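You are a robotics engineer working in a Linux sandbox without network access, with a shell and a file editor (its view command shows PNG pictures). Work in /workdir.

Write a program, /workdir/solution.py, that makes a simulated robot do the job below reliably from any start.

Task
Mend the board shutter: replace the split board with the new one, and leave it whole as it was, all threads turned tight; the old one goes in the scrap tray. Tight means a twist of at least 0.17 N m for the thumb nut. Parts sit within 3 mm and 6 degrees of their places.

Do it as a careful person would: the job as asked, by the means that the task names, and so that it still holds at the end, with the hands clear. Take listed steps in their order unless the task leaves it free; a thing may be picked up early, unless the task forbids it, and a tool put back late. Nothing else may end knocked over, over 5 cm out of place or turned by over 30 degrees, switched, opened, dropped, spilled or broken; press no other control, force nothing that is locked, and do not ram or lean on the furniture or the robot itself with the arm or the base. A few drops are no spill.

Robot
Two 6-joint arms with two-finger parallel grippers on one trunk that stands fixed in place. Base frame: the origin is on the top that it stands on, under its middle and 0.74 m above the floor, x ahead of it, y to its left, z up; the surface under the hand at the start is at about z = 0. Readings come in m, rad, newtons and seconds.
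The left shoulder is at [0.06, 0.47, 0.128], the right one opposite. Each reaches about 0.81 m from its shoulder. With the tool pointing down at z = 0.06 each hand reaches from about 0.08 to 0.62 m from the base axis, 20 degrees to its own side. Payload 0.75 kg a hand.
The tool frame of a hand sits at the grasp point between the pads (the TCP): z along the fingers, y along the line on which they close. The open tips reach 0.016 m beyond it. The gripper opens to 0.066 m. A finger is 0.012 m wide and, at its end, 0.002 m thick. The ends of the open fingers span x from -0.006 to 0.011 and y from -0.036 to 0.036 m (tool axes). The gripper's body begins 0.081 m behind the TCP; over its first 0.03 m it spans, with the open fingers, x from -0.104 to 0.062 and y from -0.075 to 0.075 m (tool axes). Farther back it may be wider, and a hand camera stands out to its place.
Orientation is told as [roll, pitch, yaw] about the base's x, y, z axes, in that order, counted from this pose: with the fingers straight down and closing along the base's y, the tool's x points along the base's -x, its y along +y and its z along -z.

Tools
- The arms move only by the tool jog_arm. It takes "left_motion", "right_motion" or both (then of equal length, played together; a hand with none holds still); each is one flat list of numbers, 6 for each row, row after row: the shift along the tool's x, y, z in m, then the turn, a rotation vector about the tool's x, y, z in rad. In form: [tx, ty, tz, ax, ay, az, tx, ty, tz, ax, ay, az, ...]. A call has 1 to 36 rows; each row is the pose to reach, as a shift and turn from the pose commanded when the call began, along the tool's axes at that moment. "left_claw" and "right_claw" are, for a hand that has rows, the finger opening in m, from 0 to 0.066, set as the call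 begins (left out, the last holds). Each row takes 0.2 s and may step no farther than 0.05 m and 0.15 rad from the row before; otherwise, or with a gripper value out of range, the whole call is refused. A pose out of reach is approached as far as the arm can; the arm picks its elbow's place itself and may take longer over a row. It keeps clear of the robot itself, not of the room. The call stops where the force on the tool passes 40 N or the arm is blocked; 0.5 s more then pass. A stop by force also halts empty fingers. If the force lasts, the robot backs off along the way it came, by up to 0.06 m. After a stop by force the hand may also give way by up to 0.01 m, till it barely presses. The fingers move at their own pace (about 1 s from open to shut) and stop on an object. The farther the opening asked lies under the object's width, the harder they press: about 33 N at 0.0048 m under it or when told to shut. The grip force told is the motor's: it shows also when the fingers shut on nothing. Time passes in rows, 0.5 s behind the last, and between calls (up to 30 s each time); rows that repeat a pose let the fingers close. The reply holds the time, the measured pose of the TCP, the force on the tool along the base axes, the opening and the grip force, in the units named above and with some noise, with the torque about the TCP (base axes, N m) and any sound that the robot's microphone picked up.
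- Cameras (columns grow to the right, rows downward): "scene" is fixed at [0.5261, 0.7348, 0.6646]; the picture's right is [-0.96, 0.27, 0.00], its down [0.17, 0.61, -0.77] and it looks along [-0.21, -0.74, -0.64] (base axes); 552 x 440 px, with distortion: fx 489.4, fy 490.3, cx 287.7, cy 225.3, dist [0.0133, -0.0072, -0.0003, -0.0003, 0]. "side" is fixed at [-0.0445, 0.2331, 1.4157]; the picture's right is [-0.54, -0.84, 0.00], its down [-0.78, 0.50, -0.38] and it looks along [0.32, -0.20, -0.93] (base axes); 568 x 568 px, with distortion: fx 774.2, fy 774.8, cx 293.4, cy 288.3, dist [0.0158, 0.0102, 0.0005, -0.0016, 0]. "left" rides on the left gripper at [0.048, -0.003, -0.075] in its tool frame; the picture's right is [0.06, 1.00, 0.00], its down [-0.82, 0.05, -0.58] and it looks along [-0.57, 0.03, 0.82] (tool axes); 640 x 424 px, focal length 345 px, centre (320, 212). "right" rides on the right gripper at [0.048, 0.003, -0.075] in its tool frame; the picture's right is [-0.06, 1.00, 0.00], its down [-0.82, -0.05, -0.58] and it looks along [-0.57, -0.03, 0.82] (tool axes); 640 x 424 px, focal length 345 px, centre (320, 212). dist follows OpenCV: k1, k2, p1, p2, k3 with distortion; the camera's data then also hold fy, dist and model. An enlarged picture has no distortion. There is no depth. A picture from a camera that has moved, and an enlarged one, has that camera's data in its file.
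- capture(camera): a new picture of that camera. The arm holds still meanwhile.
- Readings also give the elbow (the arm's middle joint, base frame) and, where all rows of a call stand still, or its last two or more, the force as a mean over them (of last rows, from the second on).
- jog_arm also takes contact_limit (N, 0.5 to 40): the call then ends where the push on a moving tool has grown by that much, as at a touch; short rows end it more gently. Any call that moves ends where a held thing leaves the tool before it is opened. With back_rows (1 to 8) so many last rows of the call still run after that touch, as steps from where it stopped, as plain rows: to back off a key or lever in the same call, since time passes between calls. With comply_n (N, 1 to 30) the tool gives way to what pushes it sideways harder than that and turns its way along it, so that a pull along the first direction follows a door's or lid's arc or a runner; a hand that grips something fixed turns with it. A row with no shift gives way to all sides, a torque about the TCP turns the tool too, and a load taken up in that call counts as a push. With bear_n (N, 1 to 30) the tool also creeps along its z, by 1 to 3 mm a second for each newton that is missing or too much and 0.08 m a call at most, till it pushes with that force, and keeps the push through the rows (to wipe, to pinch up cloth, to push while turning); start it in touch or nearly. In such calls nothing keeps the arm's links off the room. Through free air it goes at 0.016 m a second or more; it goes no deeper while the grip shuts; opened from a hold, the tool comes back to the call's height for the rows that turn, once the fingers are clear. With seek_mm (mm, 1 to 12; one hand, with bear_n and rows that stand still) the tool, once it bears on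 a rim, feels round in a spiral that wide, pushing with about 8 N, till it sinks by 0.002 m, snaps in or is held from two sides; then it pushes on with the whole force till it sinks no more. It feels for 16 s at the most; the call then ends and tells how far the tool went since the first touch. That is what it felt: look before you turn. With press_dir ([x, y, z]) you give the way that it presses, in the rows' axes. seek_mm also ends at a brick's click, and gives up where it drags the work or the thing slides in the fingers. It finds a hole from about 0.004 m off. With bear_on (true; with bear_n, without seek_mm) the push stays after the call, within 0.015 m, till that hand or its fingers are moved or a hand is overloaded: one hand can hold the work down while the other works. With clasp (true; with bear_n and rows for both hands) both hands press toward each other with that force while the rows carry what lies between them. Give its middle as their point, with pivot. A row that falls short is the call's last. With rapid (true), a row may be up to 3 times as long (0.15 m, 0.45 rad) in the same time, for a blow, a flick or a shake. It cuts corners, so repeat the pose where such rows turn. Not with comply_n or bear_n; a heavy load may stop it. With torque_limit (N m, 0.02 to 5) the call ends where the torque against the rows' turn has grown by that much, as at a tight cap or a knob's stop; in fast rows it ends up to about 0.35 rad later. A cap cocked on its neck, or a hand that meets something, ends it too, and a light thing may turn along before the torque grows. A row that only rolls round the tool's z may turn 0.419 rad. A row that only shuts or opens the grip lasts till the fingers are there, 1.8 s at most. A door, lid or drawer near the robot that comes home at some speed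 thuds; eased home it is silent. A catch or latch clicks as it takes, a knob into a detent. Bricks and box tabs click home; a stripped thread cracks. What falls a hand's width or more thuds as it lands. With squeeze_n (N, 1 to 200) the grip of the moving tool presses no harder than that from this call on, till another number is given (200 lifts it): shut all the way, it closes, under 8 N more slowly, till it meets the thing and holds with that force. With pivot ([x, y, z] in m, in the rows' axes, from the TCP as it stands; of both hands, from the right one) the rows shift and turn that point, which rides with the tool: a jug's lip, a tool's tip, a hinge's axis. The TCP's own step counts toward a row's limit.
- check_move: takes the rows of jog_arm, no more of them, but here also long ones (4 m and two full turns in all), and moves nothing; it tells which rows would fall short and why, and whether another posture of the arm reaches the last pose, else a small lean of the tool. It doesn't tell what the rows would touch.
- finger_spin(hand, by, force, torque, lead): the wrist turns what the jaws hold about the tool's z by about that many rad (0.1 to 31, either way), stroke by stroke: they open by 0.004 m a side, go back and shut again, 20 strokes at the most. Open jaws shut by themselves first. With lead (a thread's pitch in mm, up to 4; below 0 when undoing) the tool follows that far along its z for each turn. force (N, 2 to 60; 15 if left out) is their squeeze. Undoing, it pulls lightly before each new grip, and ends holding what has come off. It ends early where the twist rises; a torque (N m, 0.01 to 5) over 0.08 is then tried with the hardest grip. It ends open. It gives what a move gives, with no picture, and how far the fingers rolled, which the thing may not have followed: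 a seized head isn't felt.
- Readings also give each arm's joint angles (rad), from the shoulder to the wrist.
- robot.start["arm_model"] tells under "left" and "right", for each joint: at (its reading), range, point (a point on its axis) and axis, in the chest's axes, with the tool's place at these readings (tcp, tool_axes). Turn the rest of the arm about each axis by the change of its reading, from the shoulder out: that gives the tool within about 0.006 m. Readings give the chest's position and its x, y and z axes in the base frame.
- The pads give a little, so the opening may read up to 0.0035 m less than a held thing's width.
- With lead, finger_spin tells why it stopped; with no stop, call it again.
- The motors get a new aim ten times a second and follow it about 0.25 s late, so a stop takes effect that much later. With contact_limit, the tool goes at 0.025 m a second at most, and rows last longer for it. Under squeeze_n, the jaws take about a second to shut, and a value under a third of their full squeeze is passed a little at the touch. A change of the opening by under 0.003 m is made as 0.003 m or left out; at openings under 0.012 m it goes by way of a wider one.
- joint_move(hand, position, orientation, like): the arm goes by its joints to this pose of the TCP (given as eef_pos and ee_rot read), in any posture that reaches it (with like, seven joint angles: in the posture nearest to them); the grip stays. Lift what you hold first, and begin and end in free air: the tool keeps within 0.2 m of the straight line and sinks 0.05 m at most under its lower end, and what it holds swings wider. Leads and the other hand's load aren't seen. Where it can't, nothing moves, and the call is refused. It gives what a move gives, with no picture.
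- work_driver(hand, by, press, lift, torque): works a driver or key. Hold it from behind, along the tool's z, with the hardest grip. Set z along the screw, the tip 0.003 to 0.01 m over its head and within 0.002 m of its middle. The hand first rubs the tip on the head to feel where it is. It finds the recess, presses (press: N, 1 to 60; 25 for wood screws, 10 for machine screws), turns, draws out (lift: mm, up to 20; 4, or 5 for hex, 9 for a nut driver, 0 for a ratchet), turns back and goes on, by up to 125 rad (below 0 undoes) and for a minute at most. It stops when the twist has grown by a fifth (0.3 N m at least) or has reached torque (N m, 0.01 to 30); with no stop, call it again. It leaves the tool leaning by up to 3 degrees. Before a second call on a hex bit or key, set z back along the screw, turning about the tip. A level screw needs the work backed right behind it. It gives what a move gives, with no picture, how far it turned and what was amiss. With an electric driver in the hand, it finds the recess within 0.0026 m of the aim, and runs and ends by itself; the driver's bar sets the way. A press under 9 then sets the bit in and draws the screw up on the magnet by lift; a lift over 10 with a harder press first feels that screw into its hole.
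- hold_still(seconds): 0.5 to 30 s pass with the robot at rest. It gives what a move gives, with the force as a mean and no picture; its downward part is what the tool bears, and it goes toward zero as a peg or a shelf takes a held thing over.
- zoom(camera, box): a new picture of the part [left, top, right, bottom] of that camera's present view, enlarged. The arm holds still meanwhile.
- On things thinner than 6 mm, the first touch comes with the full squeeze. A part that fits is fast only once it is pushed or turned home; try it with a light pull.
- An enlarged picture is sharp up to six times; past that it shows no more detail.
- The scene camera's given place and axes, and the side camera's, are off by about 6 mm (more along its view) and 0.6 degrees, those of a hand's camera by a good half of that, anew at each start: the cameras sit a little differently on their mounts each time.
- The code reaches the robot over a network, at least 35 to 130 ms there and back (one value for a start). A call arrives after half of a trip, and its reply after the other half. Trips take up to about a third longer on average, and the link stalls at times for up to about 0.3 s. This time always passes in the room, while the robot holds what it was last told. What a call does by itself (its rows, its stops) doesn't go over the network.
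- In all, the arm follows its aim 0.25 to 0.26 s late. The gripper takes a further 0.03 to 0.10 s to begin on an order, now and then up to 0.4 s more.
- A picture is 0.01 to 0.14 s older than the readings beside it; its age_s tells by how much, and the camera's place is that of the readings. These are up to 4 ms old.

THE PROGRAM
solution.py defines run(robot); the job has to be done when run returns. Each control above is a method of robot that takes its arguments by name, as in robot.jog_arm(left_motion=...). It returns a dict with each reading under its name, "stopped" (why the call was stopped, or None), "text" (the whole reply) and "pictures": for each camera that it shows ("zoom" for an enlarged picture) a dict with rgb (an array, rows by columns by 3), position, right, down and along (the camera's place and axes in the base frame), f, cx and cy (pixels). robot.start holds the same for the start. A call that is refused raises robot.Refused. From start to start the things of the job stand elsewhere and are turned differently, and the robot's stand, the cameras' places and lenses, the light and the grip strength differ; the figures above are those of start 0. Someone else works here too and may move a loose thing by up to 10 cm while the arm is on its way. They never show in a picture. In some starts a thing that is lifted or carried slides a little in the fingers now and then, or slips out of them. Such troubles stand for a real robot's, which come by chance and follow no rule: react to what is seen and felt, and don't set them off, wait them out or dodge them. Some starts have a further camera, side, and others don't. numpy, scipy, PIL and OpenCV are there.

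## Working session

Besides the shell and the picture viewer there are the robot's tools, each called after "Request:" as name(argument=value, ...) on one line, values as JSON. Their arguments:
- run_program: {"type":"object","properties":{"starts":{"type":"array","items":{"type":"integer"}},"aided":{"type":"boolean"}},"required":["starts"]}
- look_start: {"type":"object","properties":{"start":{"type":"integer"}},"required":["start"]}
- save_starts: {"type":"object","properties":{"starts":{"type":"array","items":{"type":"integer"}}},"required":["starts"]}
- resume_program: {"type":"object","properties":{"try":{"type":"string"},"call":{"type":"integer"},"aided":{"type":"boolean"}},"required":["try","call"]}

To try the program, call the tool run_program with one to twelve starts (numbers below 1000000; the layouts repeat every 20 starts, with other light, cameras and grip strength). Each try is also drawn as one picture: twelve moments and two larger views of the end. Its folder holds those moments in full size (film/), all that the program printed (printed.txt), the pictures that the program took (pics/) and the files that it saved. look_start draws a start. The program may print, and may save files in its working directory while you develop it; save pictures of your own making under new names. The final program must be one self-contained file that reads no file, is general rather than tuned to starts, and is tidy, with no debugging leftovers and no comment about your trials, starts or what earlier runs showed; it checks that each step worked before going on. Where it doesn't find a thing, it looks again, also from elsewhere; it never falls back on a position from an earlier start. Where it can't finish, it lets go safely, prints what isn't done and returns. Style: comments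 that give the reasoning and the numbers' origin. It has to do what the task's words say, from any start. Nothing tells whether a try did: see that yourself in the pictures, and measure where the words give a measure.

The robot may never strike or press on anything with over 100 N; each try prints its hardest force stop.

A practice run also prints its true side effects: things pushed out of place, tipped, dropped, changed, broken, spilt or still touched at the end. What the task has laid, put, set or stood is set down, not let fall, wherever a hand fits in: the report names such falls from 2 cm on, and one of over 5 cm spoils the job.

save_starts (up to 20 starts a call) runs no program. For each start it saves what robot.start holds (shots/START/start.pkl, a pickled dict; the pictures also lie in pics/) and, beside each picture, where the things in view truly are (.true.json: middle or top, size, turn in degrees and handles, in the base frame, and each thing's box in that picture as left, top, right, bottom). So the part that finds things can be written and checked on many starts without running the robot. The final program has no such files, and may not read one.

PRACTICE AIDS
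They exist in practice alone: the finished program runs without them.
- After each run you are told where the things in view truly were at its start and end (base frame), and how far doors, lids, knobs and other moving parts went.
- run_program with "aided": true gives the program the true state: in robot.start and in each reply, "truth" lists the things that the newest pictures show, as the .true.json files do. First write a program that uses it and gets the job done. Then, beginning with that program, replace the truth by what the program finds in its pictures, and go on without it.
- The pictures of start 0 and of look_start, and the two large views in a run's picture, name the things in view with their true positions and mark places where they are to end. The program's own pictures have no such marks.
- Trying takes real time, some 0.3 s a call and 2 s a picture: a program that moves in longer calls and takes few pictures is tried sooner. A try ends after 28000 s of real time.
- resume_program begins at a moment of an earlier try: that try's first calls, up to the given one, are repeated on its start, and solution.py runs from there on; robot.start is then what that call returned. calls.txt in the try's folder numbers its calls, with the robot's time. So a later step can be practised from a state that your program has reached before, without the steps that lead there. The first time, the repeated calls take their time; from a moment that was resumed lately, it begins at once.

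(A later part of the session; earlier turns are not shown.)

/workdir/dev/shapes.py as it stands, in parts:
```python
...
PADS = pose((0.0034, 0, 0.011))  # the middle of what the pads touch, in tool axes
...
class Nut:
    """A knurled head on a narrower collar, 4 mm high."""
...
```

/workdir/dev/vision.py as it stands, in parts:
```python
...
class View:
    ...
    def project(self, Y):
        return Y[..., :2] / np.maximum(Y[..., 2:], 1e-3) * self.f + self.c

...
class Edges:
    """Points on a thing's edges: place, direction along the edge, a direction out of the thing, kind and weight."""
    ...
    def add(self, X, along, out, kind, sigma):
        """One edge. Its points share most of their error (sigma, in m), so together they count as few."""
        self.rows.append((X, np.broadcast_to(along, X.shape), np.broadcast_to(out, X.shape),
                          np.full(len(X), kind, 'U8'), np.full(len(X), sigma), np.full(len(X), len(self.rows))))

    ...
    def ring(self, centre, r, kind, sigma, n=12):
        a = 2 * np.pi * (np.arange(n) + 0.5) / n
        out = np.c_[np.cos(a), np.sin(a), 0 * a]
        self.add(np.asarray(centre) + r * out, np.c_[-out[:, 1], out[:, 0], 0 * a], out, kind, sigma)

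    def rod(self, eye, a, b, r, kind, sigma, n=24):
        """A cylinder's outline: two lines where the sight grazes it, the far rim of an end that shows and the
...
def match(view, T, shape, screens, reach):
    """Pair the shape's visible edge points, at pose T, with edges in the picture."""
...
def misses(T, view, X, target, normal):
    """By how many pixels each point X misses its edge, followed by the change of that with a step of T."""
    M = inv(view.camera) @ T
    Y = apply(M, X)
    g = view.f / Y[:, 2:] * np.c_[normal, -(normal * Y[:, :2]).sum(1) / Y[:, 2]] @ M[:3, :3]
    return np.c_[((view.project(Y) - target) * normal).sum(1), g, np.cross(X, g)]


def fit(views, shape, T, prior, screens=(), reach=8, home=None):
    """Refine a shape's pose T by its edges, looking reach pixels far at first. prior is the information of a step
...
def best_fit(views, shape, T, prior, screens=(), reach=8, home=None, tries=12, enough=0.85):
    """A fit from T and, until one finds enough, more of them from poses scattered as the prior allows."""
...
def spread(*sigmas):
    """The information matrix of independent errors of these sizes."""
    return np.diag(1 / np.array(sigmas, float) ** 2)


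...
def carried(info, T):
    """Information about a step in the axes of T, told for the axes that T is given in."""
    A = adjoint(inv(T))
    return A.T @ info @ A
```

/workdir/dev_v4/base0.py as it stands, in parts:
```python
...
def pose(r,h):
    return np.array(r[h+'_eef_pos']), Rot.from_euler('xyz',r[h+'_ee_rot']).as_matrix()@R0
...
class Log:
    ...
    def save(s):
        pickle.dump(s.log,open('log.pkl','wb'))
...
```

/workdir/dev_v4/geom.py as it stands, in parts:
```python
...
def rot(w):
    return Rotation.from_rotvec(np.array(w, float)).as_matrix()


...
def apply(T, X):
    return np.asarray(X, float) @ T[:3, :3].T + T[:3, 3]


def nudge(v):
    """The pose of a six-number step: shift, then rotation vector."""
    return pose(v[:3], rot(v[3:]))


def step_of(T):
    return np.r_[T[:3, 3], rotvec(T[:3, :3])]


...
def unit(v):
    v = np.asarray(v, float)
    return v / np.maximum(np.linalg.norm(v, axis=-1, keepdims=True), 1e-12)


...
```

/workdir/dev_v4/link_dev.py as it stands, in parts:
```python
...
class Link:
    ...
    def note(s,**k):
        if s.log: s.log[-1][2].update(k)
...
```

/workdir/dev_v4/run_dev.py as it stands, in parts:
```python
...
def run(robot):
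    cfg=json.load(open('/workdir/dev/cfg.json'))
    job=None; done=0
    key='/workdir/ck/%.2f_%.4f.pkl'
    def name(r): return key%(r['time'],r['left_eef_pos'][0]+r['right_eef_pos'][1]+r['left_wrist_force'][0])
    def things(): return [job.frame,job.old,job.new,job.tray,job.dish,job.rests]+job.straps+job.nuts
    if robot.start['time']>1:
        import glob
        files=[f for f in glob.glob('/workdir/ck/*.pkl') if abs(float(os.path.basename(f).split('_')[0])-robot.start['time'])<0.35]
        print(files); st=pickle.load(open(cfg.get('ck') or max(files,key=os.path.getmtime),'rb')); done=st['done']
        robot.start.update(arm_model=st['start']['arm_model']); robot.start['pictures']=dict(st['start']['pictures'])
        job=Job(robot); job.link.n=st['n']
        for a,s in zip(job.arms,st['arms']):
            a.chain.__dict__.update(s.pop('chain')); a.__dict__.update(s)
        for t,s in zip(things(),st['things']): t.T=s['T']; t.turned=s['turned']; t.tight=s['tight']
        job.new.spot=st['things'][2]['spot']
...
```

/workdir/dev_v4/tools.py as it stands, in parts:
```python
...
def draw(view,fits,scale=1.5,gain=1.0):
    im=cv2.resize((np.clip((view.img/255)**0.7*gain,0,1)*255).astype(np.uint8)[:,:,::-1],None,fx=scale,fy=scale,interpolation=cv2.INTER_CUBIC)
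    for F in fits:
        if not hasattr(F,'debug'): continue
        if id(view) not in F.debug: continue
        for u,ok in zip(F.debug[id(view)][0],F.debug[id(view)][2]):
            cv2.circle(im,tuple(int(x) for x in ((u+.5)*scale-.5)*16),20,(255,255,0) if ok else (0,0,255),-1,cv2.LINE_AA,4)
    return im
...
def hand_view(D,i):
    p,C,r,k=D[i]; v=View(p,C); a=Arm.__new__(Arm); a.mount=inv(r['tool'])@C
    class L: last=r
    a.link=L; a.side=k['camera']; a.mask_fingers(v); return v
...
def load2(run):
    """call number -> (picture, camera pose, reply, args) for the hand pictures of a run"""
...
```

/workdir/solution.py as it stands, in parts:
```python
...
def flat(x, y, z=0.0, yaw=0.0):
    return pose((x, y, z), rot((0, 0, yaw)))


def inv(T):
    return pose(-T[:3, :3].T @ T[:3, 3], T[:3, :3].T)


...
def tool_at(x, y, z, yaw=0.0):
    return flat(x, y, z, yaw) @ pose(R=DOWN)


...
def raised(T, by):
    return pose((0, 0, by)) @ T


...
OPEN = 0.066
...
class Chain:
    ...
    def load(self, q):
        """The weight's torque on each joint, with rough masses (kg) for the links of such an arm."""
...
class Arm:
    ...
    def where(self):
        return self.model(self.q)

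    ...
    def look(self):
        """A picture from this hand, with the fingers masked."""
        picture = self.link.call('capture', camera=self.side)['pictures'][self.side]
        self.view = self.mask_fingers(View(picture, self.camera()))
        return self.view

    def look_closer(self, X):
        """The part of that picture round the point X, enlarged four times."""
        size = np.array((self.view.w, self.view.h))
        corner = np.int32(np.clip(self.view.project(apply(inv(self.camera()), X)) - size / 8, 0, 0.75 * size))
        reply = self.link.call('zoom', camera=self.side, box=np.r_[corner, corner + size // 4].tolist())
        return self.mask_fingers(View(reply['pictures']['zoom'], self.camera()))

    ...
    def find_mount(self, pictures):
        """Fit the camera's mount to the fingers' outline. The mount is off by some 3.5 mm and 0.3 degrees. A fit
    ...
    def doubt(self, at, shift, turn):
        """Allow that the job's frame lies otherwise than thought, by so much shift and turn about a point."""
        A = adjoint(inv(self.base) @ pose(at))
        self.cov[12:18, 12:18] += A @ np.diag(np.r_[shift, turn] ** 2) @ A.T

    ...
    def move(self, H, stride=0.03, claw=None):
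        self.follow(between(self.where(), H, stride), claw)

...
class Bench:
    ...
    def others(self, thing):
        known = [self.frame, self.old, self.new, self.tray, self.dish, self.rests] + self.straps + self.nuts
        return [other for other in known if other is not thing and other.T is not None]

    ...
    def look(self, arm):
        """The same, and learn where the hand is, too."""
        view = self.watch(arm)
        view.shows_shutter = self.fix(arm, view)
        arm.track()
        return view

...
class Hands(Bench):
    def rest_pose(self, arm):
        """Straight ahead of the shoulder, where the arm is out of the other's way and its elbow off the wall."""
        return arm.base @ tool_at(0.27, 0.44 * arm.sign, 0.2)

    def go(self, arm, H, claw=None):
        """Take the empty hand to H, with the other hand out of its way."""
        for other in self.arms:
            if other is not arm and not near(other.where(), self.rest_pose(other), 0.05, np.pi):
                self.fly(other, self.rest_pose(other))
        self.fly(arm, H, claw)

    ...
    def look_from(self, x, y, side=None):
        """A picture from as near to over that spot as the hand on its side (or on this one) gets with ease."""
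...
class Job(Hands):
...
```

```bash
cd /workdir; python3 - <<'E'
s=open('dev/run_dev.py').read()
s=s.replace("""    if robot.start['time']>1:
        import glob""","""    if cfg.get('fresh'):
        s0=pickle.load(open('/workdir/shots/%d/start.pkl'%cfg['fresh'],'rb'))
        robot.start.update(arm_model=s0['arm_model']); robot.start['pictures']=dict(s0['pictures'])
        job=Job(robot); done=cfg['step']
        for a in job.arms:
            a.base=inv(flat(0.3,cfg['y0'])); a.move(raised(a.where(),0.04),0.02,OPEN)
        for a in job.arms:
            a.move(job.rest_pose(a),0.035)
            a.doubt((0, 0, 0), (0.02, 0.02, 0.001), (0.001, 0.001, 0.02))
        job.frame.T=np.eye(4)
        for t in [job.new]+job.straps+job.nuts[1:]: t.T=t.place
        for a in job.arms:
            assert a.find_mount(robot.start['pictures'])
            for x,y in ((-0.1, 0.07), (-0.05, 0.1), (-0.12, 0.13), (0.0,0.1)): job.look_from(x,y*a.sign)
        job.tray.T=flat(.17,.235,.012); job.dish.T=flat(0,-.31,.012); job.rests.T=flat(0,.325,.012); job.old.T=job.old.rest
        job.nuts[0].T=job.nuts[0].rest
        if cfg.get('study'):
            a=job.arms[1]; X=np.array(cfg['study'])
            for dx,dy,z,yaw in ((-.1,-.04,.22,0),(-.1,.04,.22,0),(0,0,.22,0),(0,0,.11,0),(0,0,.11,.8),(0,0,.11,1.57),(0,0,.11,-.8),(0,0,.11,-1.57),(0,-.05,.11,0),(0,.05,.11,0),(.03,0,.1,0)):
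                job.go(a,tool_at(X[0]+dx,X[1]+dy,z,yaw),OPEN); job.look(a)
                close=a.look_closer(X); job.link.note(cam=close.camera, tool=a.where(), things={t.name: t.T for t in job.others(None)})
            job.link.save(); return
    elif robot.start['time']>1:
        import glob""")
open('dev/run_dev.py','w').write(s)
E
echo '{"until":99,"fresh":52,"step":14,"y0":-0.055,"study":[-0.075,-0.070,0.056]}' > dev/cfg.json; ./mk dev; tail -3 solution.py
```

```text
1744 lines dev
        job.link.say(traceback.format_exc()); print('FAILED',what,repr(e))
    finally:
        job.link.save()
```

Request:
resume_program(try="028_start52", call=485)

```text
start 52: the program ran to its end; ended at 1117 s after 54 calls; force stops 0; side effects: none; picture: runs/030_start52/film.png
truly, at the start (base frame, m): new board middle [0.471, -0.275, 0.031], turned -90.0 degrees; strap hinge middle [0.289, 0.05, 0.053], turned -90.0 degrees; strap hinge middle [0.289, -0.16, 0.053], turned -90.0 degrees; thumb nut middle [0.229, 0.05, 0.056], turned -90.0 degrees; thumb nut middle [0.371, 0.05, 0.056], turned -90.0 degrees; thumb nut middle [0.229, -0.16, 0.056], turned -90.0 degrees; thumb nut middle [0.371, -0.16, 0.056], turned -90.0 degrees; split board middle [0.3, -0.055, 0.037], turned -90.0 degrees; scrap top [0.47, 0.18, 0.016], turned -90.0 degrees; board shutter middle [0.3, -0.055, 0.036], turned -90.0 degrees; repair jig board middle [0.346, -0.055, 0.012], turned -90.0 degrees; nut dish middle [0.3, -0.365, 0.019], turned -90.0 degrees; scrap tray middle [0.47, 0.18, 0.027], turned -90.0 degrees; leaflet middle [0.626, -0.055, 0.133], turned -90.0 degrees
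truly, at the end (base frame, m): new board middle [0.299, -0.055, 0.037], turned -90.0 degrees; strap hinge middle [0.288, 0.051, 0.053], turned -90.0 degrees; strap hinge middle [0.289, -0.158, 0.053], turned -90.0 degrees; thumb nut middle [0.229, 0.051, 0.056], turned -126.0 degrees; thumb nut middle [0.371, 0.05, 0.056], turned -126.0 degrees; thumb nut middle [0.225, -0.124, 0.056], turned -176.0 degrees; thumb nut middle [0.37, -0.16, 0.056], turned -127.0 degrees; split board middle [0.473, 0.182, 0.023], turned -90.0 degrees; scrap top [0.47, 0.18, 0.016], turned -90.0 degrees; board shutter middle [0.3, -0.054, 0.036], turned -90.0 degrees; repair jig board middle [0.346, -0.055, 0.012], turned -90.0 degrees; nut dish middle [0.3, -0.365, 0.019], turned -90.0 degrees; scrap tray middle [0.47, 0.18, 0.027], turned -90.0 degrees; leaflet middle [0.626, -0.055, 0.133], turned -90.0 degrees
```

```bash
cd /workdir; cat dev/cfg.json; cut -c1-150 runs/030_start52/out.txt | tail -32; ls runs/030_start52 | head -5; ls runs/030_start52/pics | wc -l
```

```text
{"until":99,"fresh":52,"step":14,"y0":-0.055,"study":[-0.075,-0.070,0.056]}
4 t1050 mount left 0.94 85 [ 3.2  0.4 -2.  -1.4 -2.7  4.5]
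6 t1057   fix left 0.91 218 px 90.4 surprise [ 5.9  8.  -1.9] [ 45.3  20.4 -49.5] at [-99.3  70.7 213.7]
8 t1060   fix left 0.98 163 px 8.7 surprise [0.7 0.5 0.1] [-0.1  0.2  0.7] at [-52.2  95.6 216.4]
10 t1062   fix left 0.94 239 px 7.7 surprise [-0.2 -2.   1. ] [4.2 6.5 1.6] at [-118.2  131.7  221.9]
12 t1065   fix left 0.98 140 px 5.4 surprise [-0.3  0.3  0.2] [ 2.2  1.2 -0.2] at [ -0.5 102.7 220. ]
12 t1065 mount right 0.97 87 [-2.5 -1.6  0.8  1.5  2.1 -2.7]
15 t1073   fix right 0.97 251 px 84.1 surprise [0.1 1.9 3.6] [ 18.8  17.8 -14.8] at [-102.7  -73.7  216. ]
17 t1076   fix right 0.94 162 px 9.5 surprise [ 0.  -2.2 -1.1] [ 2.5 -2.8  3.6] at [-50.6 -96.3 219.3]
19 t1078   fix right 0.93 238 px 7.8 surprise [ 0.6 -1.2 -0.4] [ 1.8 -1.   1.2] at [-115.9 -131.7  221. ]
21 t1081   fix right 0.99 149 px 5.5 surprise [-0.5  0.7 -0.1] [0.6 2.  0.6] at [ -4.6 -99.3 219.5]
23 t1084   fix right 0.83 215 px 6.0 surprise [ 0.1 -0.4  0.2] [-1.5 -0.9 -0.4] at [-171.2 -109.7  220.3]
26 t1087   fix right 0.76 221 px 5.3 surprise [-0.5 -0.1  0.3] [ 1.2 -0.6  0.4] at [-174.1  -31.1  216.1]
29 t1090   fix right 0.98 241 px 3.7 surprise [ 0.5 -0.1  0.1] [0.2 0.8 0.5] at [-75.4 -68.2 219.2]
32 t1092   fix right 0.85 210 px 4.7 surprise [-0.9  0.   0.1] [ 0.8 -1.9 -1.1] at [-76.3 -70.5 112. ]
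35 t1095   fix right 0.77 161 px 2.9 surprise [0.3 0.  0. ] [ 0.1  2.3 -1. ] at [-77.3 -70.7 110.5]
38 t1098   fix right 0.95 151 px 3.4 surprise [-0.4  0.2 -0.2] [1.8 2.3 0.3] at [-73.8 -70.3 110.1]
41 t1104   fix right 0.89 95 px 3.9 surprise [-0.1 -0.   0.2] [-1.9 -0.3  0.1] at [-74.2 -69.  111.1]
44 t1107   fix right 0.77 61 px 3.0 surprise [ 0.  -0.  -0.4] [-0.5  0.4  0.8] at [-74.9 -71.8 109.6]
47 t1112   fix right 0.87 159 px 3.3 surprise [-0.3  0.1 -0.3] [-0.3  0.7 -0. ] at [ -76.8 -119.6  109.5]
50 t1114   fix right 0.92 201 px 3.1 surprise [0.9 0.2 1.2] [ 2.6 -2.6 -1.4] at [-73.8 -21.8 107.1]
53 t1117   fix right 0.85 129 px 2.3 surprise [ 0.1 -0.1 -0. ] [-0.7 -0.3 -0.7] at [-47.4 -66.4 100.4]
calls.txt
film
film.png
log.pkl
out.txt
60
```

```bash
cd /workdir; cat > /tmp/a.py <<'E'
from dev.off import *
import dev.arm; dev.arm.mm=mm
log=pickle.load(open('runs/030_start52/log.pkl','rb'))
files=sorted((f for f in glob.glob('runs/030_start52/pics/*.png')),key=lambda f:int(f.split('/')[-1].split('_')[0]))
print([f.split('/')[-1] for f in files])
print([(i+1,list(r['pictures'])) for i,(n,a,r) in enumerate(log) if r['pictures']])
E
python3 - < /tmp/a.py
```

```text
Traceback (most recent call last):
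  File "<stdin>", line 4, in <module>
NameError: name 'glob' is not defined. Did you forget to import 'glob'?
```

```bash
cd /workdir; sed -i 's/^from dev.off import \*/from dev.off import *\nimport glob/' /tmp/a.py; python3 - < /tmp/a.py
```

```text
['545_left.png', '547_left.png', '549_left.png', '551_left.png', '554_right.png', '556_right.png', '558_right.png', '560_right.png', '562_right.png', '563_zoom.png', '565_right.png', '566_zoom.png', '568_right.png', '569_zoom.png', '571_right.png', '572_zoom.png', '574_right.png', '575_zoom.png', '577_right.png', '578_zoom.png', '581_right.png', '582_zoom.png', '584_right.png', '585_zoom.png', '587_right.png', '588_zoom.png', '590_right.png', '591_zoom.png', '593_right.png', '594_zoom.png']
[(6, ['left']), (8, ['left']), (10, ['left']), (12, ['left']), (15, ['right']), (17, ['right']), (19, ['right']), (21, ['right']), (23, ['right']), (24, ['zoom']), (26, ['right']), (27, ['zoom']), (29, ['right']), (30, ['zoom']), (32, ['right']), (33, ['zoom']), (35, ['right']), (36, ['zoom']), (38, ['right']), (39, ['zoom']), (41, ['right']), (42, ['zoom']), (44, ['right']), (45, ['zoom']), (47, ['right']), (48, ['zoom']), (50, ['right']), (51, ['zoom']), (53, ['right']), (54, ['zoom'])]
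```

```bash
cd /workdir; cat > /tmp/a.py <<'E'
from dev.off import *
import dev.arm; dev.arm.mm=mm
D,log=load2('030_start52')
zs=[c for c in D if 'zoom' in D[c][2]['pictures']]
V={c:hand_view(D,c) for c in D if c>=23}
class N2(Nut):
    def __init__(s,R=.0123,a=.0055,b=.0158,r=.0077,z0=0): s.p=(R,a,b,r,z0)
    def outline(s,edges,eye,f):
        R,a,b,r,z0=s.p
        edges.rod(eye,(0,0,a),(0,0,b),R,'gold',0.00015)
        n=len(edges.rows)
        edges.rod(eye,(0,0,z0),(0,0,a),r,'gold',0.00015)
T=pose((-0.075,-0.069,0.0563))@flat(0,0,0,np.pi/2+.07)@pose(R=rot((0,np.pi/2,0)))@pose((0,0,-.008))
ims=[]
for c in zs:
    v=V[c]
    F=fit([v],N2(),T,spread(.003,.003,.003,.05,.05,.01),(),40)
    print(c,'%.2f'%F.share,F.count,F.stained,mm(apply(F.T,(0,0,.008))),F.T[:3,2].round(2))
    ims.append(cv2.resize(draw(v,[F],1),(533,353)))
ims.append(ims[0]*0)
cv2.imwrite('v/m.png',np.vstack([np.hstack(ims[i:i+3]) for i in range(0,12,3)]))
E
python3 - < /tmp/a.py
```

```text
24 0.71 57 3 [-73.6 -69.5  55.9] [-0.08  1.    0.01]
27 0.68 54 22 [-74.  -70.4  56.6] [-0.08  1.    0.02]
30 0.64 51 4 [-74.4 -70.5  58.7] [-0.08  1.    0.01]
33 0.51 41 1 [-74.5 -70.4  57.4] [-0.07  1.    0.  ]
36 0.53 43 24 [-74.2 -70.4  56.8] [-0.08  1.    0.01]
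39 0.54 44 0 [-73.8 -70.8  56.9] [-0.08  1.    0.02]
42 0.59 47 23 [-74.  -70.3  56.6] [-0.08  1.    0.02]
45 0.61 49 23 [-73.9 -70.2  57.3] [-0.07  1.    0.01]
48 0.63 39 16 [-74.3 -70.5  56.4] [-0.08  1.    0.01]
51 0.54 41 1 [-74.3 -70.2  56.9] [-0.09  1.    0.  ]
54 0.44 30 2 [-74.6 -70.   58. ] [-0.07  1.   -0.  ]
```

View /workdir/v/m.png

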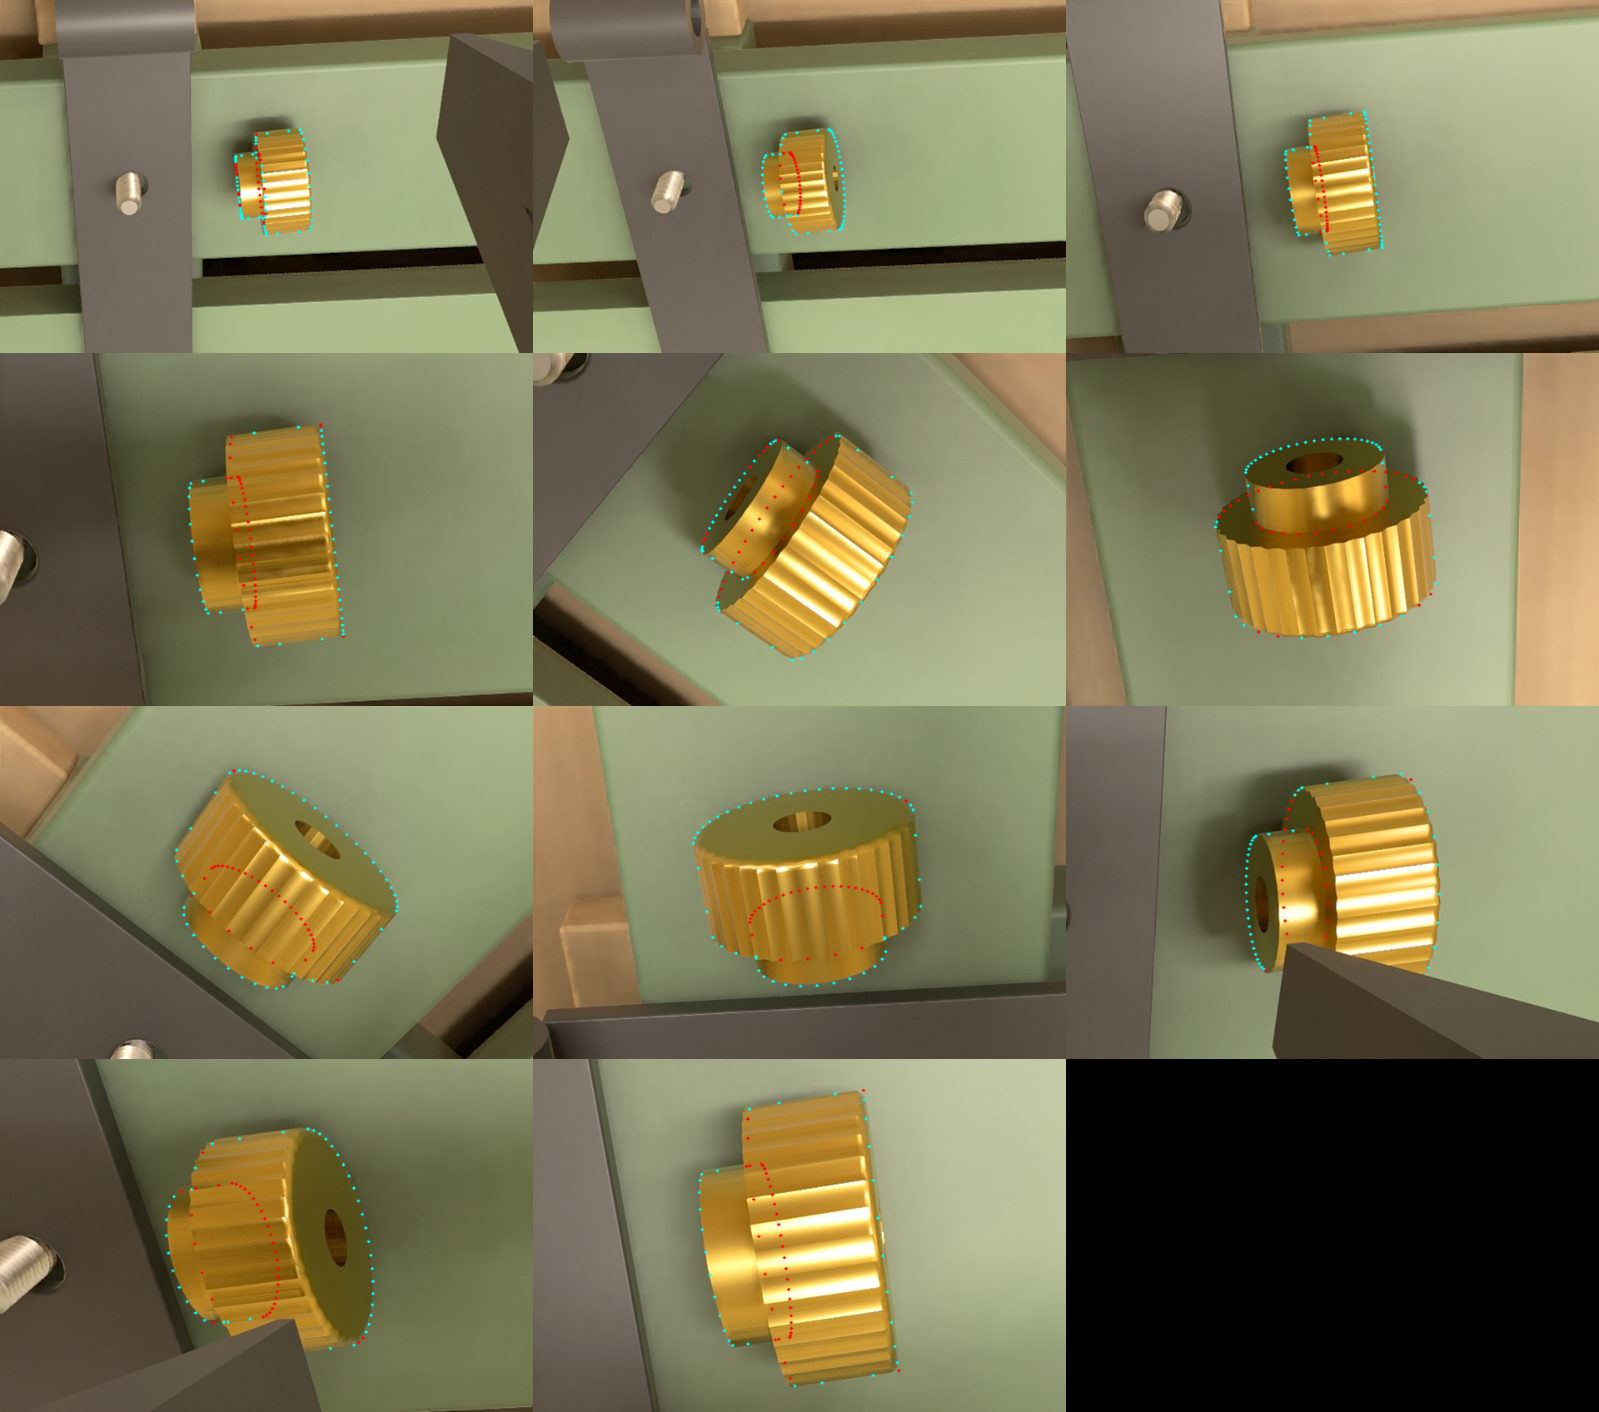

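```bash
cd /workdir; cat > nut2.py <<'E'
from dev.off import *
import dev.arm; dev.arm.mm=mm
def meets_rod(eye,X,low,high,r):
    d=X-eye
    t=np.sort(np.outer((low-eye[2],high-eye[2]),1/(d[:,2]+1e-12)),0)
    nearest=np.clip(-(d[:,:2]@eye[:2])/((d[:,:2]**2).sum(1)+1e-12),*t)
    return np.linalg.norm(eye[:2]+nearest[:,None]*d[:,:2],axis=1)<r
class N2(Nut):
    def __init__(s,R=.0123,a=.0055,b=.0158,r=.0077,z0=0,h=.00333): s.p=(R,a,b,r,z0,h)
    def outline(s,edges,eye,f):
        R,a,b,r,z0,h=s.p
        parts=[(a,b,R),(z0,a,r)]
        for (lo,hi,rr),(l2,h2,r2) in (parts,parts[::-1]):
            e=Edges(); e.rod(eye,(0,0,lo),(0,0,hi),rr,'gold',0.00015)
            for row in e.rows:
                keep=~meets_rod(eye,row[0],l2,h2,r2+0.0003)
                if keep.any(): edges.add(row[0][keep],row[1][keep],row[2][keep],'gold',row[4][0])
E
cat > /tmp/a.py <<'E'
from nut2 import *
D,log=load2('030_start52')
zs=[c for c in D if 'zoom' in D[c][2]['pictures']]
V={c:hand_view(D,c) for c in zs}
T0=pose((-0.074,-0.0703,0.0566))@flat(0,0,0,np.pi/2+.08)@pose(R=rot((0,np.pi/2,0)))@pose((0,0,-.008))
pr=spread(.0007,.0007,.0007,.02,.02,.01)
Ts={c:fit([V[c]],N2(),T0,pr,(),15).T for c in zs}
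def cost(p):
    tot=0;n=0
    for c in zs:
        sh=N2(*p); F=fit([V[c]],sh,Ts[c],pr,(),4,T0)
        pairs,facts=match(V[c],F.T,sh,(),6); r=misses(F.T,*pairs)[:,0][facts[1]]
        tot+=np.minimum(r**2,6).sum(); n+=len(r)
    return tot/n
p=[.0123,.0055,.0158,.0077,0]
for it in range(2):
  for k in range(4):
    xs=p[k]+np.linspace(-.0006,.0006,7); cs=[cost(p[:k]+[x]+p[k+1:]) for x in xs]
    p[k]=xs[np.argmin(cs)]; print(k,mm(xs,2),np.round(cs,2))
print(p)
for c in zs:
    F=fit([V[c]],N2(*p),Ts[c],pr,(),8,T0); print(c,'%.2f'%F.share,F.count,F.stained,mm(apply(F.T,(0,0,.008))))
E
time python3 - < /tmp/a.py
```

```text
0 [11.7 11.9 12.1 12.3 12.5 12.7 12.9] [1.5  1.56 1.6  1.69 1.65 1.97 2.22]
1 [4.9 5.1 5.3 5.5 5.7 5.9 6.1] [1.31 1.58 1.68 1.5  1.33 1.29 1.21]
2 [15.2 15.4 15.6 15.8 16.  16.2 16.4] [2.57 2.49 1.73 1.21 1.05 1.56 2.35]
3 [7.1 7.3 7.5 7.7 7.9 8.1 8.3] [1.56 1.35 1.25 1.05 0.98 1.29 1.81]
0 [11.1 11.3 11.5 11.7 11.9 12.1 12.3] [1.24 1.15 1.09 0.98 1.25 1.74 1.93]
1 [5.5 5.7 5.9 6.1 6.3 6.5 6.7] [1.3  1.15 1.13 0.98 1.07 1.07 1.1 ]
2 [15.4 15.6 15.8 16.  16.2 16.4 16.6] [2.53 1.49 1.03 0.98 1.73 2.41 2.62]
3 [7.3 7.5 7.7 7.9 8.1 8.3 8.5] [1.35 1.25 1.05 0.98 1.29 1.81 1.96]
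[np.float64(0.0117), np.float64(0.0060999999999999995), np.float64(0.016), np.float64(0.0079), 0]
24 0.71 40 2 [-73.7 -69.8  56.9]
27 0.85 41 23 [-74.4 -70.3  56.4]
30 0.80 40 3 [-74.1 -70.5  56.6]
33 0.82 41 1 [-74.3 -70.5  56.2]
36 0.59 32 17 [-74.1 -70.3  56.5]
39 0.74 40 0 [-74.  -70.6  56.5]
42 0.77 37 24 [-73.9 -70.2  56.5]
45 0.85 41 21 [-74.  -70.3  56.6]
48 0.86 37 15 [-74.3 -70.4  56.5]
51 0.93 41 0 [-74.2 -70.3  56.5]
54 0.82 41 2 [-74.  -70.4  56.5]
real	0m4.947s
user	0m5.101s
sys	0m0.048s
```

```bash
cd /workdir; cat > /tmp/a.py <<'E'
from nut2 import *
D,log=load2('030_start52')
zs=[33,36,39,45,48,54]
V={c:hand_view(D,c) for c in zs}
T0=pose((-0.0741,-0.0704,0.0564))@flat(0,0,0,np.pi/2+.08)@pose(R=rot((0,np.pi/2,0)))@pose((0,0,-.008))
pr=spread(.0003,.0003,.0003,.02,.02,.01)
ims=[]
for c in zs:
    v=V[c]; F=fit([v],N2(.0121,.006,.0158,.0078),T0,pr,(),15)
    print(c,'%.2f'%F.share,F.count,F.stained,mm(apply(F.T,(0,0,.008))))
    im=draw(v,[F],1.5); u=np.int32(v.project(apply(inv(v.camera)@F.T,(0,0,.008)))*1.5)
    im=cv2.copyMakeBorder(im,300,300,300,300,0)[u[1]:u[1]+600,u[0]+30:u[0]+570]; ims.append(im)
cv2.imwrite('v/m.png',np.vstack([np.hstack(ims[i:i+3]) for i in range(0,6,3)]))
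E
time python3 - < /tmp/a.py
```

```text
33 0.82 41 0 [-74.  -70.4  56.5]
36 0.61 33 20 [-74.2 -70.3  56.4]
39 0.80 43 0 [-73.9 -70.5  56.4]
45 0.85 41 21 [-74.2 -70.4  56.4]
48 0.91 39 17 [-74.3 -70.5  56.3]
54 0.76 38 1 [-74.1 -70.3  56.4]
real	0m0.519s
user	0m0.669s
sys	0m0.056s
```

View /workdir/v/m.png

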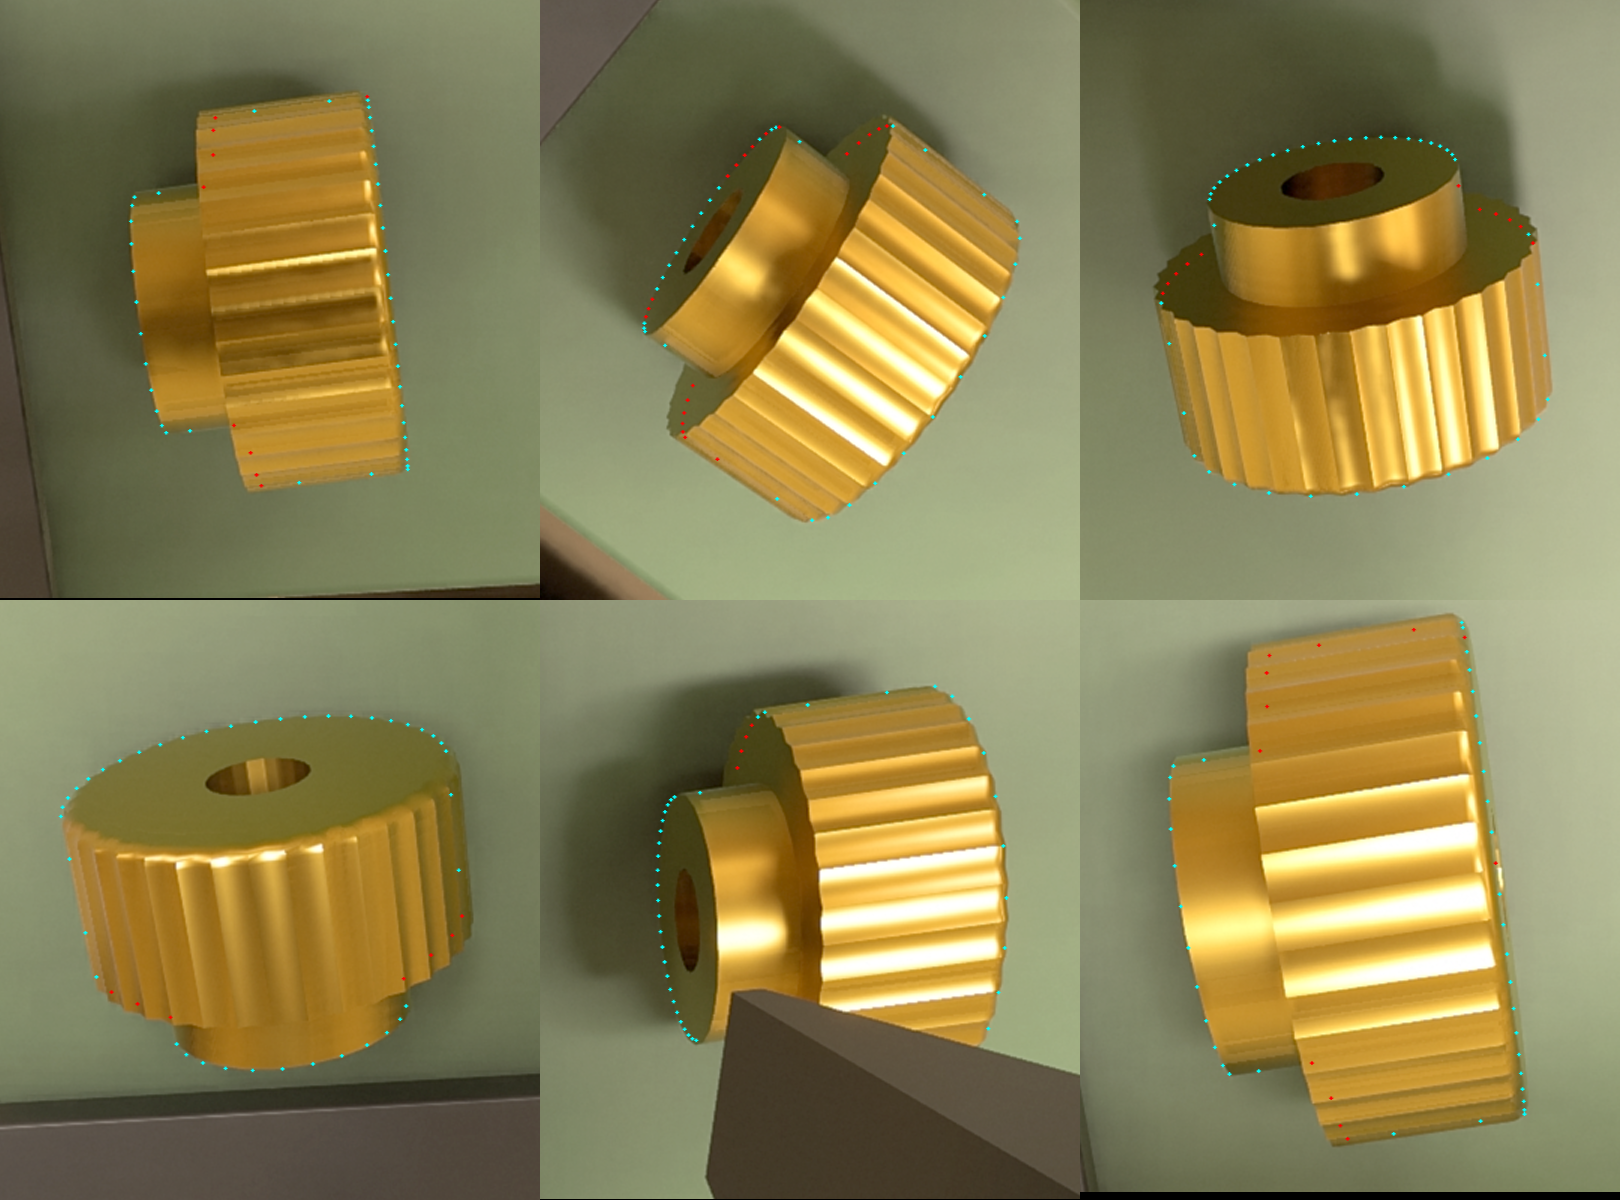

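```bash
cd /workdir; cat >> nut2.py <<'E'
class N3(Nut):
    def __init__(s,R=.0125,a=.0048,b=.016,r=.0077,bev=.001,hole=True): s.p=(R,a,b,r,bev); s.hole=hole
    def outline(s,edges,eye,f):
        R,a,b,r,bev=s.p
        parts=[(a,b,R),(0,a,r)]
        for (lo,hi,rr),(l2,h2,r2) in (parts,parts[::-1]):
            e=Edges(); e.rod(eye,(0,0,lo),(0,0,hi),rr,'gold',0.00015)
            for X,along,out,kind,sigma,_ in e.rows:
                if abs(X[:,2]-b).max()<1e-6:
                    n=unit(np.cross(along,eye-X)); n*=np.sign((n*(out+(0,0,1))).sum(1))[:,None]
                    X=X+bev*(n-out-(0,0,1))
                keep=~meets_rod(eye,X,l2,h2,r2+0.0003)
                if keep.any(): edges.add(X[keep],along[keep],out[keep],'gold',sigma[0])
        if s.hole and not -0.03 < eye[2] < 0.046:
            edges.ring((0, 0, s.top * (eye[2] > 0)), 0.00333, 'dark', 0.0001)
E
cat > /tmp/a.py <<'E'
from nut2 import *
D,log=load2('030_start52')
zs=[c for c in D if 'zoom' in D[c][2]['pictures']]
V={c:hand_view(D,c) for c in zs}
T0=pose((-0.0741,-0.0704,0.0564))@flat(0,0,0,np.pi/2+.08)@pose(R=rot((0,np.pi/2,0)))@pose((0,0,-.008))
pr=spread(.0004,.0004,.0004,.02,.02,.01)
Ts={c:fit([V[c]],N3(hole=False),T0,pr,(),15).T for c in zs}
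def cost(p):
    tot=0;n=0
    for c in zs:
        sh=N3(*p,hole=False); F=fit([V[c]],sh,Ts[c],pr,(),8,T0)
        pairs,facts=match(V[c],F.T,sh,(),6); r=np.where(facts[1],misses(F.T,*pairs)[:,0],9)
        tot+=np.minimum(r**2,9).sum(); n+=len(r)
    return tot/n
p=[.0125,.0048,.016,.0077,.001]
for it in range(2):
  for k in range(5):
    xs=p[k]+np.linspace(-.0006,.0006,7)/(1+it); cs=[cost(p[:k]+[x]+p[k+1:]) for x in xs]
    p[k]=xs[np.argmin(cs)]; print(k,mm(xs,2),np.round(cs,2))
print(p)
for c in zs:
    F=fit([V[c]],N3(*p),Ts[c],pr,(),8,T0); print(c,'%.2f'%F.share,F.count,F.stained,mm(apply(F.T,(0,0,.008))))
E
time python3 - < /tmp/a.py
```

```text
0 [11.9 12.1 12.3 12.5 12.7 12.9 13.1] [2.12 1.76 1.59 1.96 2.71 3.49 3.83]
1 [4.2 4.4 4.6 4.8 5.  5.2 5.4] [2.29 2.29 2.05 1.59 1.2  1.31 1.8 ]
2 [15.4 15.6 15.8 16.  16.2 16.4 16.6] [3.35 2.17 1.52 1.2  1.58 2.29 3.16]
3 [7.1 7.3 7.5 7.7 7.9 8.1 8.3] [2.44 2.12 1.69 1.2  0.95 1.3  1.97]
4 [0.4 0.6 0.8 1.  1.2 1.4 1.6] [1.3  1.05 0.97 0.95 0.94 1.07 1.25]
0 [12.  12.1 12.2 12.3 12.4 12.5 12.6] [1.83 1.54 1.28 0.94 0.8  0.96 1.38]
1 [4.7 4.8 4.9 5.  5.1 5.2 5.3] [1.7  1.23 0.93 0.8  0.86 0.97 1.14]
2 [15.7 15.8 15.9 16.  16.1 16.2 16.3] [1.25 1.05 0.91 0.8  1.03 1.31 1.66]
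3 [7.6 7.7 7.8 7.9 8.  8.1 8.2] [1.5  1.25 0.95 0.8  0.9  1.11 1.46]
4 [0.9 1.  1.1 1.2 1.3 1.4 1.5] [0.91 0.85 0.83 0.8  0.83 0.88 0.95]
[np.float64(0.0124), np.float64(0.004999999999999999), np.float64(0.016), np.float64(0.0079), np.float64(0.0012000000000000001)]
24 0.84 47 2 [-74.2 -69.8  56.4]
27 0.97 58 20 [-74.2 -70.2  56.4]
30 1.00 50 6 [-73.9 -70.5  56.4]
33 1.00 50 0 [-74.  -70.4  56.3]
36 0.85 46 31 [-74.  -70.2  56.4]
39 0.94 62 0 [-73.9 -70.5  56.4]
42 0.95 57 23 [-73.9 -70.1  56.4]
45 0.97 56 22 [-73.9 -70.3  56.4]
48 1.00 55 20 [-74.2 -70.4  56.4]
51 1.00 54 0 [-74.2 -70.2  56.2]
54 0.98 49 3 [-74.2 -70.4  56.3]
real	0m7.817s
user	0m7.986s
sys	0m0.035s
```

```bash
cd /workdir; cat >> nut2.py <<'E'
NEW=lambda: N3(.0124,.005,.016,.0079,.0012)
E
cat > /tmp/a.py <<'E'
from nut2 import *
import re
for run in ['025_start35','025_start37','025_start40','025_start42','025_start44','024_start130']:
    D,log=load2(run); txt=open(f'runs/{run}/out.txt').read().split('\n')
    res=[]
    for l in txt:
        m=re.match(r'(\d+) t\d+\s+confirm (\w+ \w+ nut) (\S+) (\d+) .* at \[(.*)\]',l)
        if not m: continue
        c=int(m[1]); T=nudge(np.array(m[5].split(),float)*1e-3); v=hand_view(D,c)
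        pr=spread(0.005, 0.005, 0.003, 0.02, 0.02, 0.03)
        home=flat(*T[:2,3],0.048 if abs(abs(T[1,3])-.105)<.004 else 0.044)
        A=best_fit([v],Nut(),home,pr,(),15); B=best_fit([v],NEW(),home,pr,(),15)
        res.append([A.share,B.share,A.count,B.count,A.stained,B.stained,*((B.T-A.T)[:3,3]*1e3),(A.T-home)[2,3]*1e3,(B.T-home)[2,3]*1e3])
    res=np.array(res); print(run,len(res)); print(res.mean(0).round(2)); print(res.min(0).round(2)); print(res.max(0).round(2))
    res=[]
    for c in D:
        if 'zoom' not in D[c][2]['pictures'] or 'things' in D[c][2]: continue
        v=hand_view(D,c); H=D[c][2]['tool']; home=H@inv(Nut.grips[0].T); pads=H@PADS
        usual = spread(0.002, 0.0005, 0.0015, 0.01, 0.01, 0.01); pr=carried(usual,inv(home)@pads)
        A=best_fit([v],Nut(),home,pr,(),15); B=best_fit([v],NEW(),home,pr,(),15)
        res.append([A.share,B.share,A.count,B.count,*(step_of(inv(A.T)@B.T)*1e3),(inv(home)@A.T)[2,3]*1e3,(inv(home)@B.T)[2,3]*1e3])
    print(np.array(res).round(2))
E
time python3 - < /tmp/a.py
```

```text
025_start35 16
[ 0.97  0.96 50.19 49.69  0.62  0.38 -0.08  0.01  0.08 -0.39 -0.31]
[ 0.94  0.88 49.   46.    0.    0.   -0.19 -0.07 -0.13 -1.36 -1.28]
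[ 1.    1.   52.   52.    2.    1.    0.03  0.17  0.56  0.61  0.56]
[[ 0.84  0.86 31.   31.   -0.14 -0.01  0.19 -0.26  1.25 -0.02 -1.32 -1.13]
 [ 0.89  0.86 33.   32.   -0.13 -0.01  0.17  0.04  1.14 -0.01  0.52  0.69]
 [ 0.92  0.81 33.   29.   -0.03 -0.    0.02 -0.09  0.39 -0.    1.66  1.68]
 [ 0.89  0.86 33.   32.   -0.22  0.01  0.29 -0.42  1.65  0.02  0.95  1.24]]
025_start37 16
[ 0.96  0.96 49.88 49.81  1.5   1.12 -0.02 -0.01 -0.04 -0.36 -0.39]
[ 0.92  0.92 48.   48.    0.    0.   -0.16 -0.11 -0.52 -1.25 -1.03]
[ 1.    1.   52.   52.    4.    5.    0.12  0.07  0.28  0.37  0.16]
[[ 0.83  0.93 24.   27.   -0.08 -0.01  0.09 -0.09  0.83 -0.01 -0.85 -0.75]
 [ 0.86  0.9  25.   26.   -0.28 -0.02  0.41  0.14  0.13 -0.03  2.18  2.59]
 [ 0.95  1.   36.   37.   -0.19 -0.    0.27 -0.36  1.07 -0.   -0.36 -0.09]
 [ 0.89  0.92 33.   33.   -0.18 -0.    0.27 -0.27  0.62  0.    0.29  0.57]]
025_start40 16
[ 0.97  0.95 50.31 49.62  1.81  1.44 -0.05  0.02  0.03 -0.26 -0.23]
[ 0.92  0.9  48.   47.    0.    0.   -0.12 -0.06 -0.13 -0.79 -0.77]
[ 1.    1.   52.   52.    4.    4.    0.05  0.13  0.23  0.34  0.23]
[[ 0.87  0.87 33.   33.   -0.21 -0.    0.27 -0.17  0.77 -0.    2.01  2.28]
 [ 0.89  0.86 34.   32.   -0.1   0.    0.1   0.13  1.27  0.01  1.68  1.78]
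 [ 0.89  1.   31.   32.   -0.05 -0.    0.07 -0.12  0.39  0.    0.23  0.3 ]
 [ 0.91  0.94 30.   30.   -0.16  0.02  0.19  0.38  1.35  0.02  0.49  0.68]]
025_start42 16
[ 0.97  0.96 50.69 50.    0.62  0.62 -0.07  0.01  0.07 -0.17 -0.11]
[ 0.92  0.92 48.   48.    0.    0.   -0.29 -0.09 -0.29 -0.86 -0.73]
[ 1.    1.   52.   52.    3.    2.    0.1   0.16  0.68  1.05  0.76]
[[ 0.94  0.94 34.   34.   -0.17 -0.01  0.22  0.22  1.5  -0.01 -0.03  0.19]
 [ 0.86  0.89 32.   31.   -0.21 -0.    0.27  0.17  1.13 -0.01  1.48  1.74]
 [ 0.95  1.   35.   36.   -0.17  0.01  0.19 -0.05  1.53  0.01  0.28  0.47]
 [ 0.95  0.97 35.   36.   -0.24  0.01  0.31 -0.36  1.27  0.01  0.14  0.44]
 [ 0.86  0.97 32.   35.   -0.18  0.03  0.25  0.6   0.73  0.03 -0.01  0.24]]
025_start44 16
[ 0.94  0.94 48.88 48.94  1.56  0.69 -0.03  0.02 -0.02  0.14  0.11]
[ 0.87  0.87 45.   45.    0.    0.   -0.22 -0.03 -0.17 -1.25 -0.74]
[ 0.98  0.98 51.   51.    3.    2.    0.05  0.13  0.5   1.19  1.06]
[[ 0.86  0.86 32.   32.   -0.18 -0.02  0.24 -0.05  1.21 -0.02  1.45  1.68]
 [ 0.89  0.89 33.   32.   -0.21 -0.05  0.34 -0.85  0.48 -0.05  0.51  0.86]
 [ 0.95  0.92 35.   34.   -0.2   0.01  0.22 -0.03  1.49  0.01  1.86  2.09]
 [ 0.89  0.89 32.   32.   -0.18  0.04  0.25  0.89  0.98  0.04  0.18  0.43]]
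024_start130 16
[ 0.94  0.95 49.12 49.19  2.56  2.   -0.01  0.02 -0.04  0.02 -0.03]
[ 0.87  0.88 45.   46.    0.    0.   -0.12 -0.08 -0.31 -0.59 -0.81]
[ 1.    0.98 52.   51.    7.    7.    0.12  0.12  0.29  0.83  0.63]
[[ 0.88  0.84 28.   26.   -0.2  -0.02  0.25 -0.12  1.55 -0.02  0.15  0.4 ]
 [ 0.94  0.94 30.   29.   -0.28 -0.04  0.37 -0.64  2.04 -0.05  1.19  1.56]
 [ 0.9   0.94 28.   29.   -0.12 -0.01  0.13 -0.4   1.21 -0.01 -1.2  -1.07]
 [ 0.9   0.97 28.   30.   -0.02  0.01  0.03  0.19  0.3   0.01  0.28  0.31]]
real	0m5.393s
user	0m5.090s
sys	0m0.072s
```

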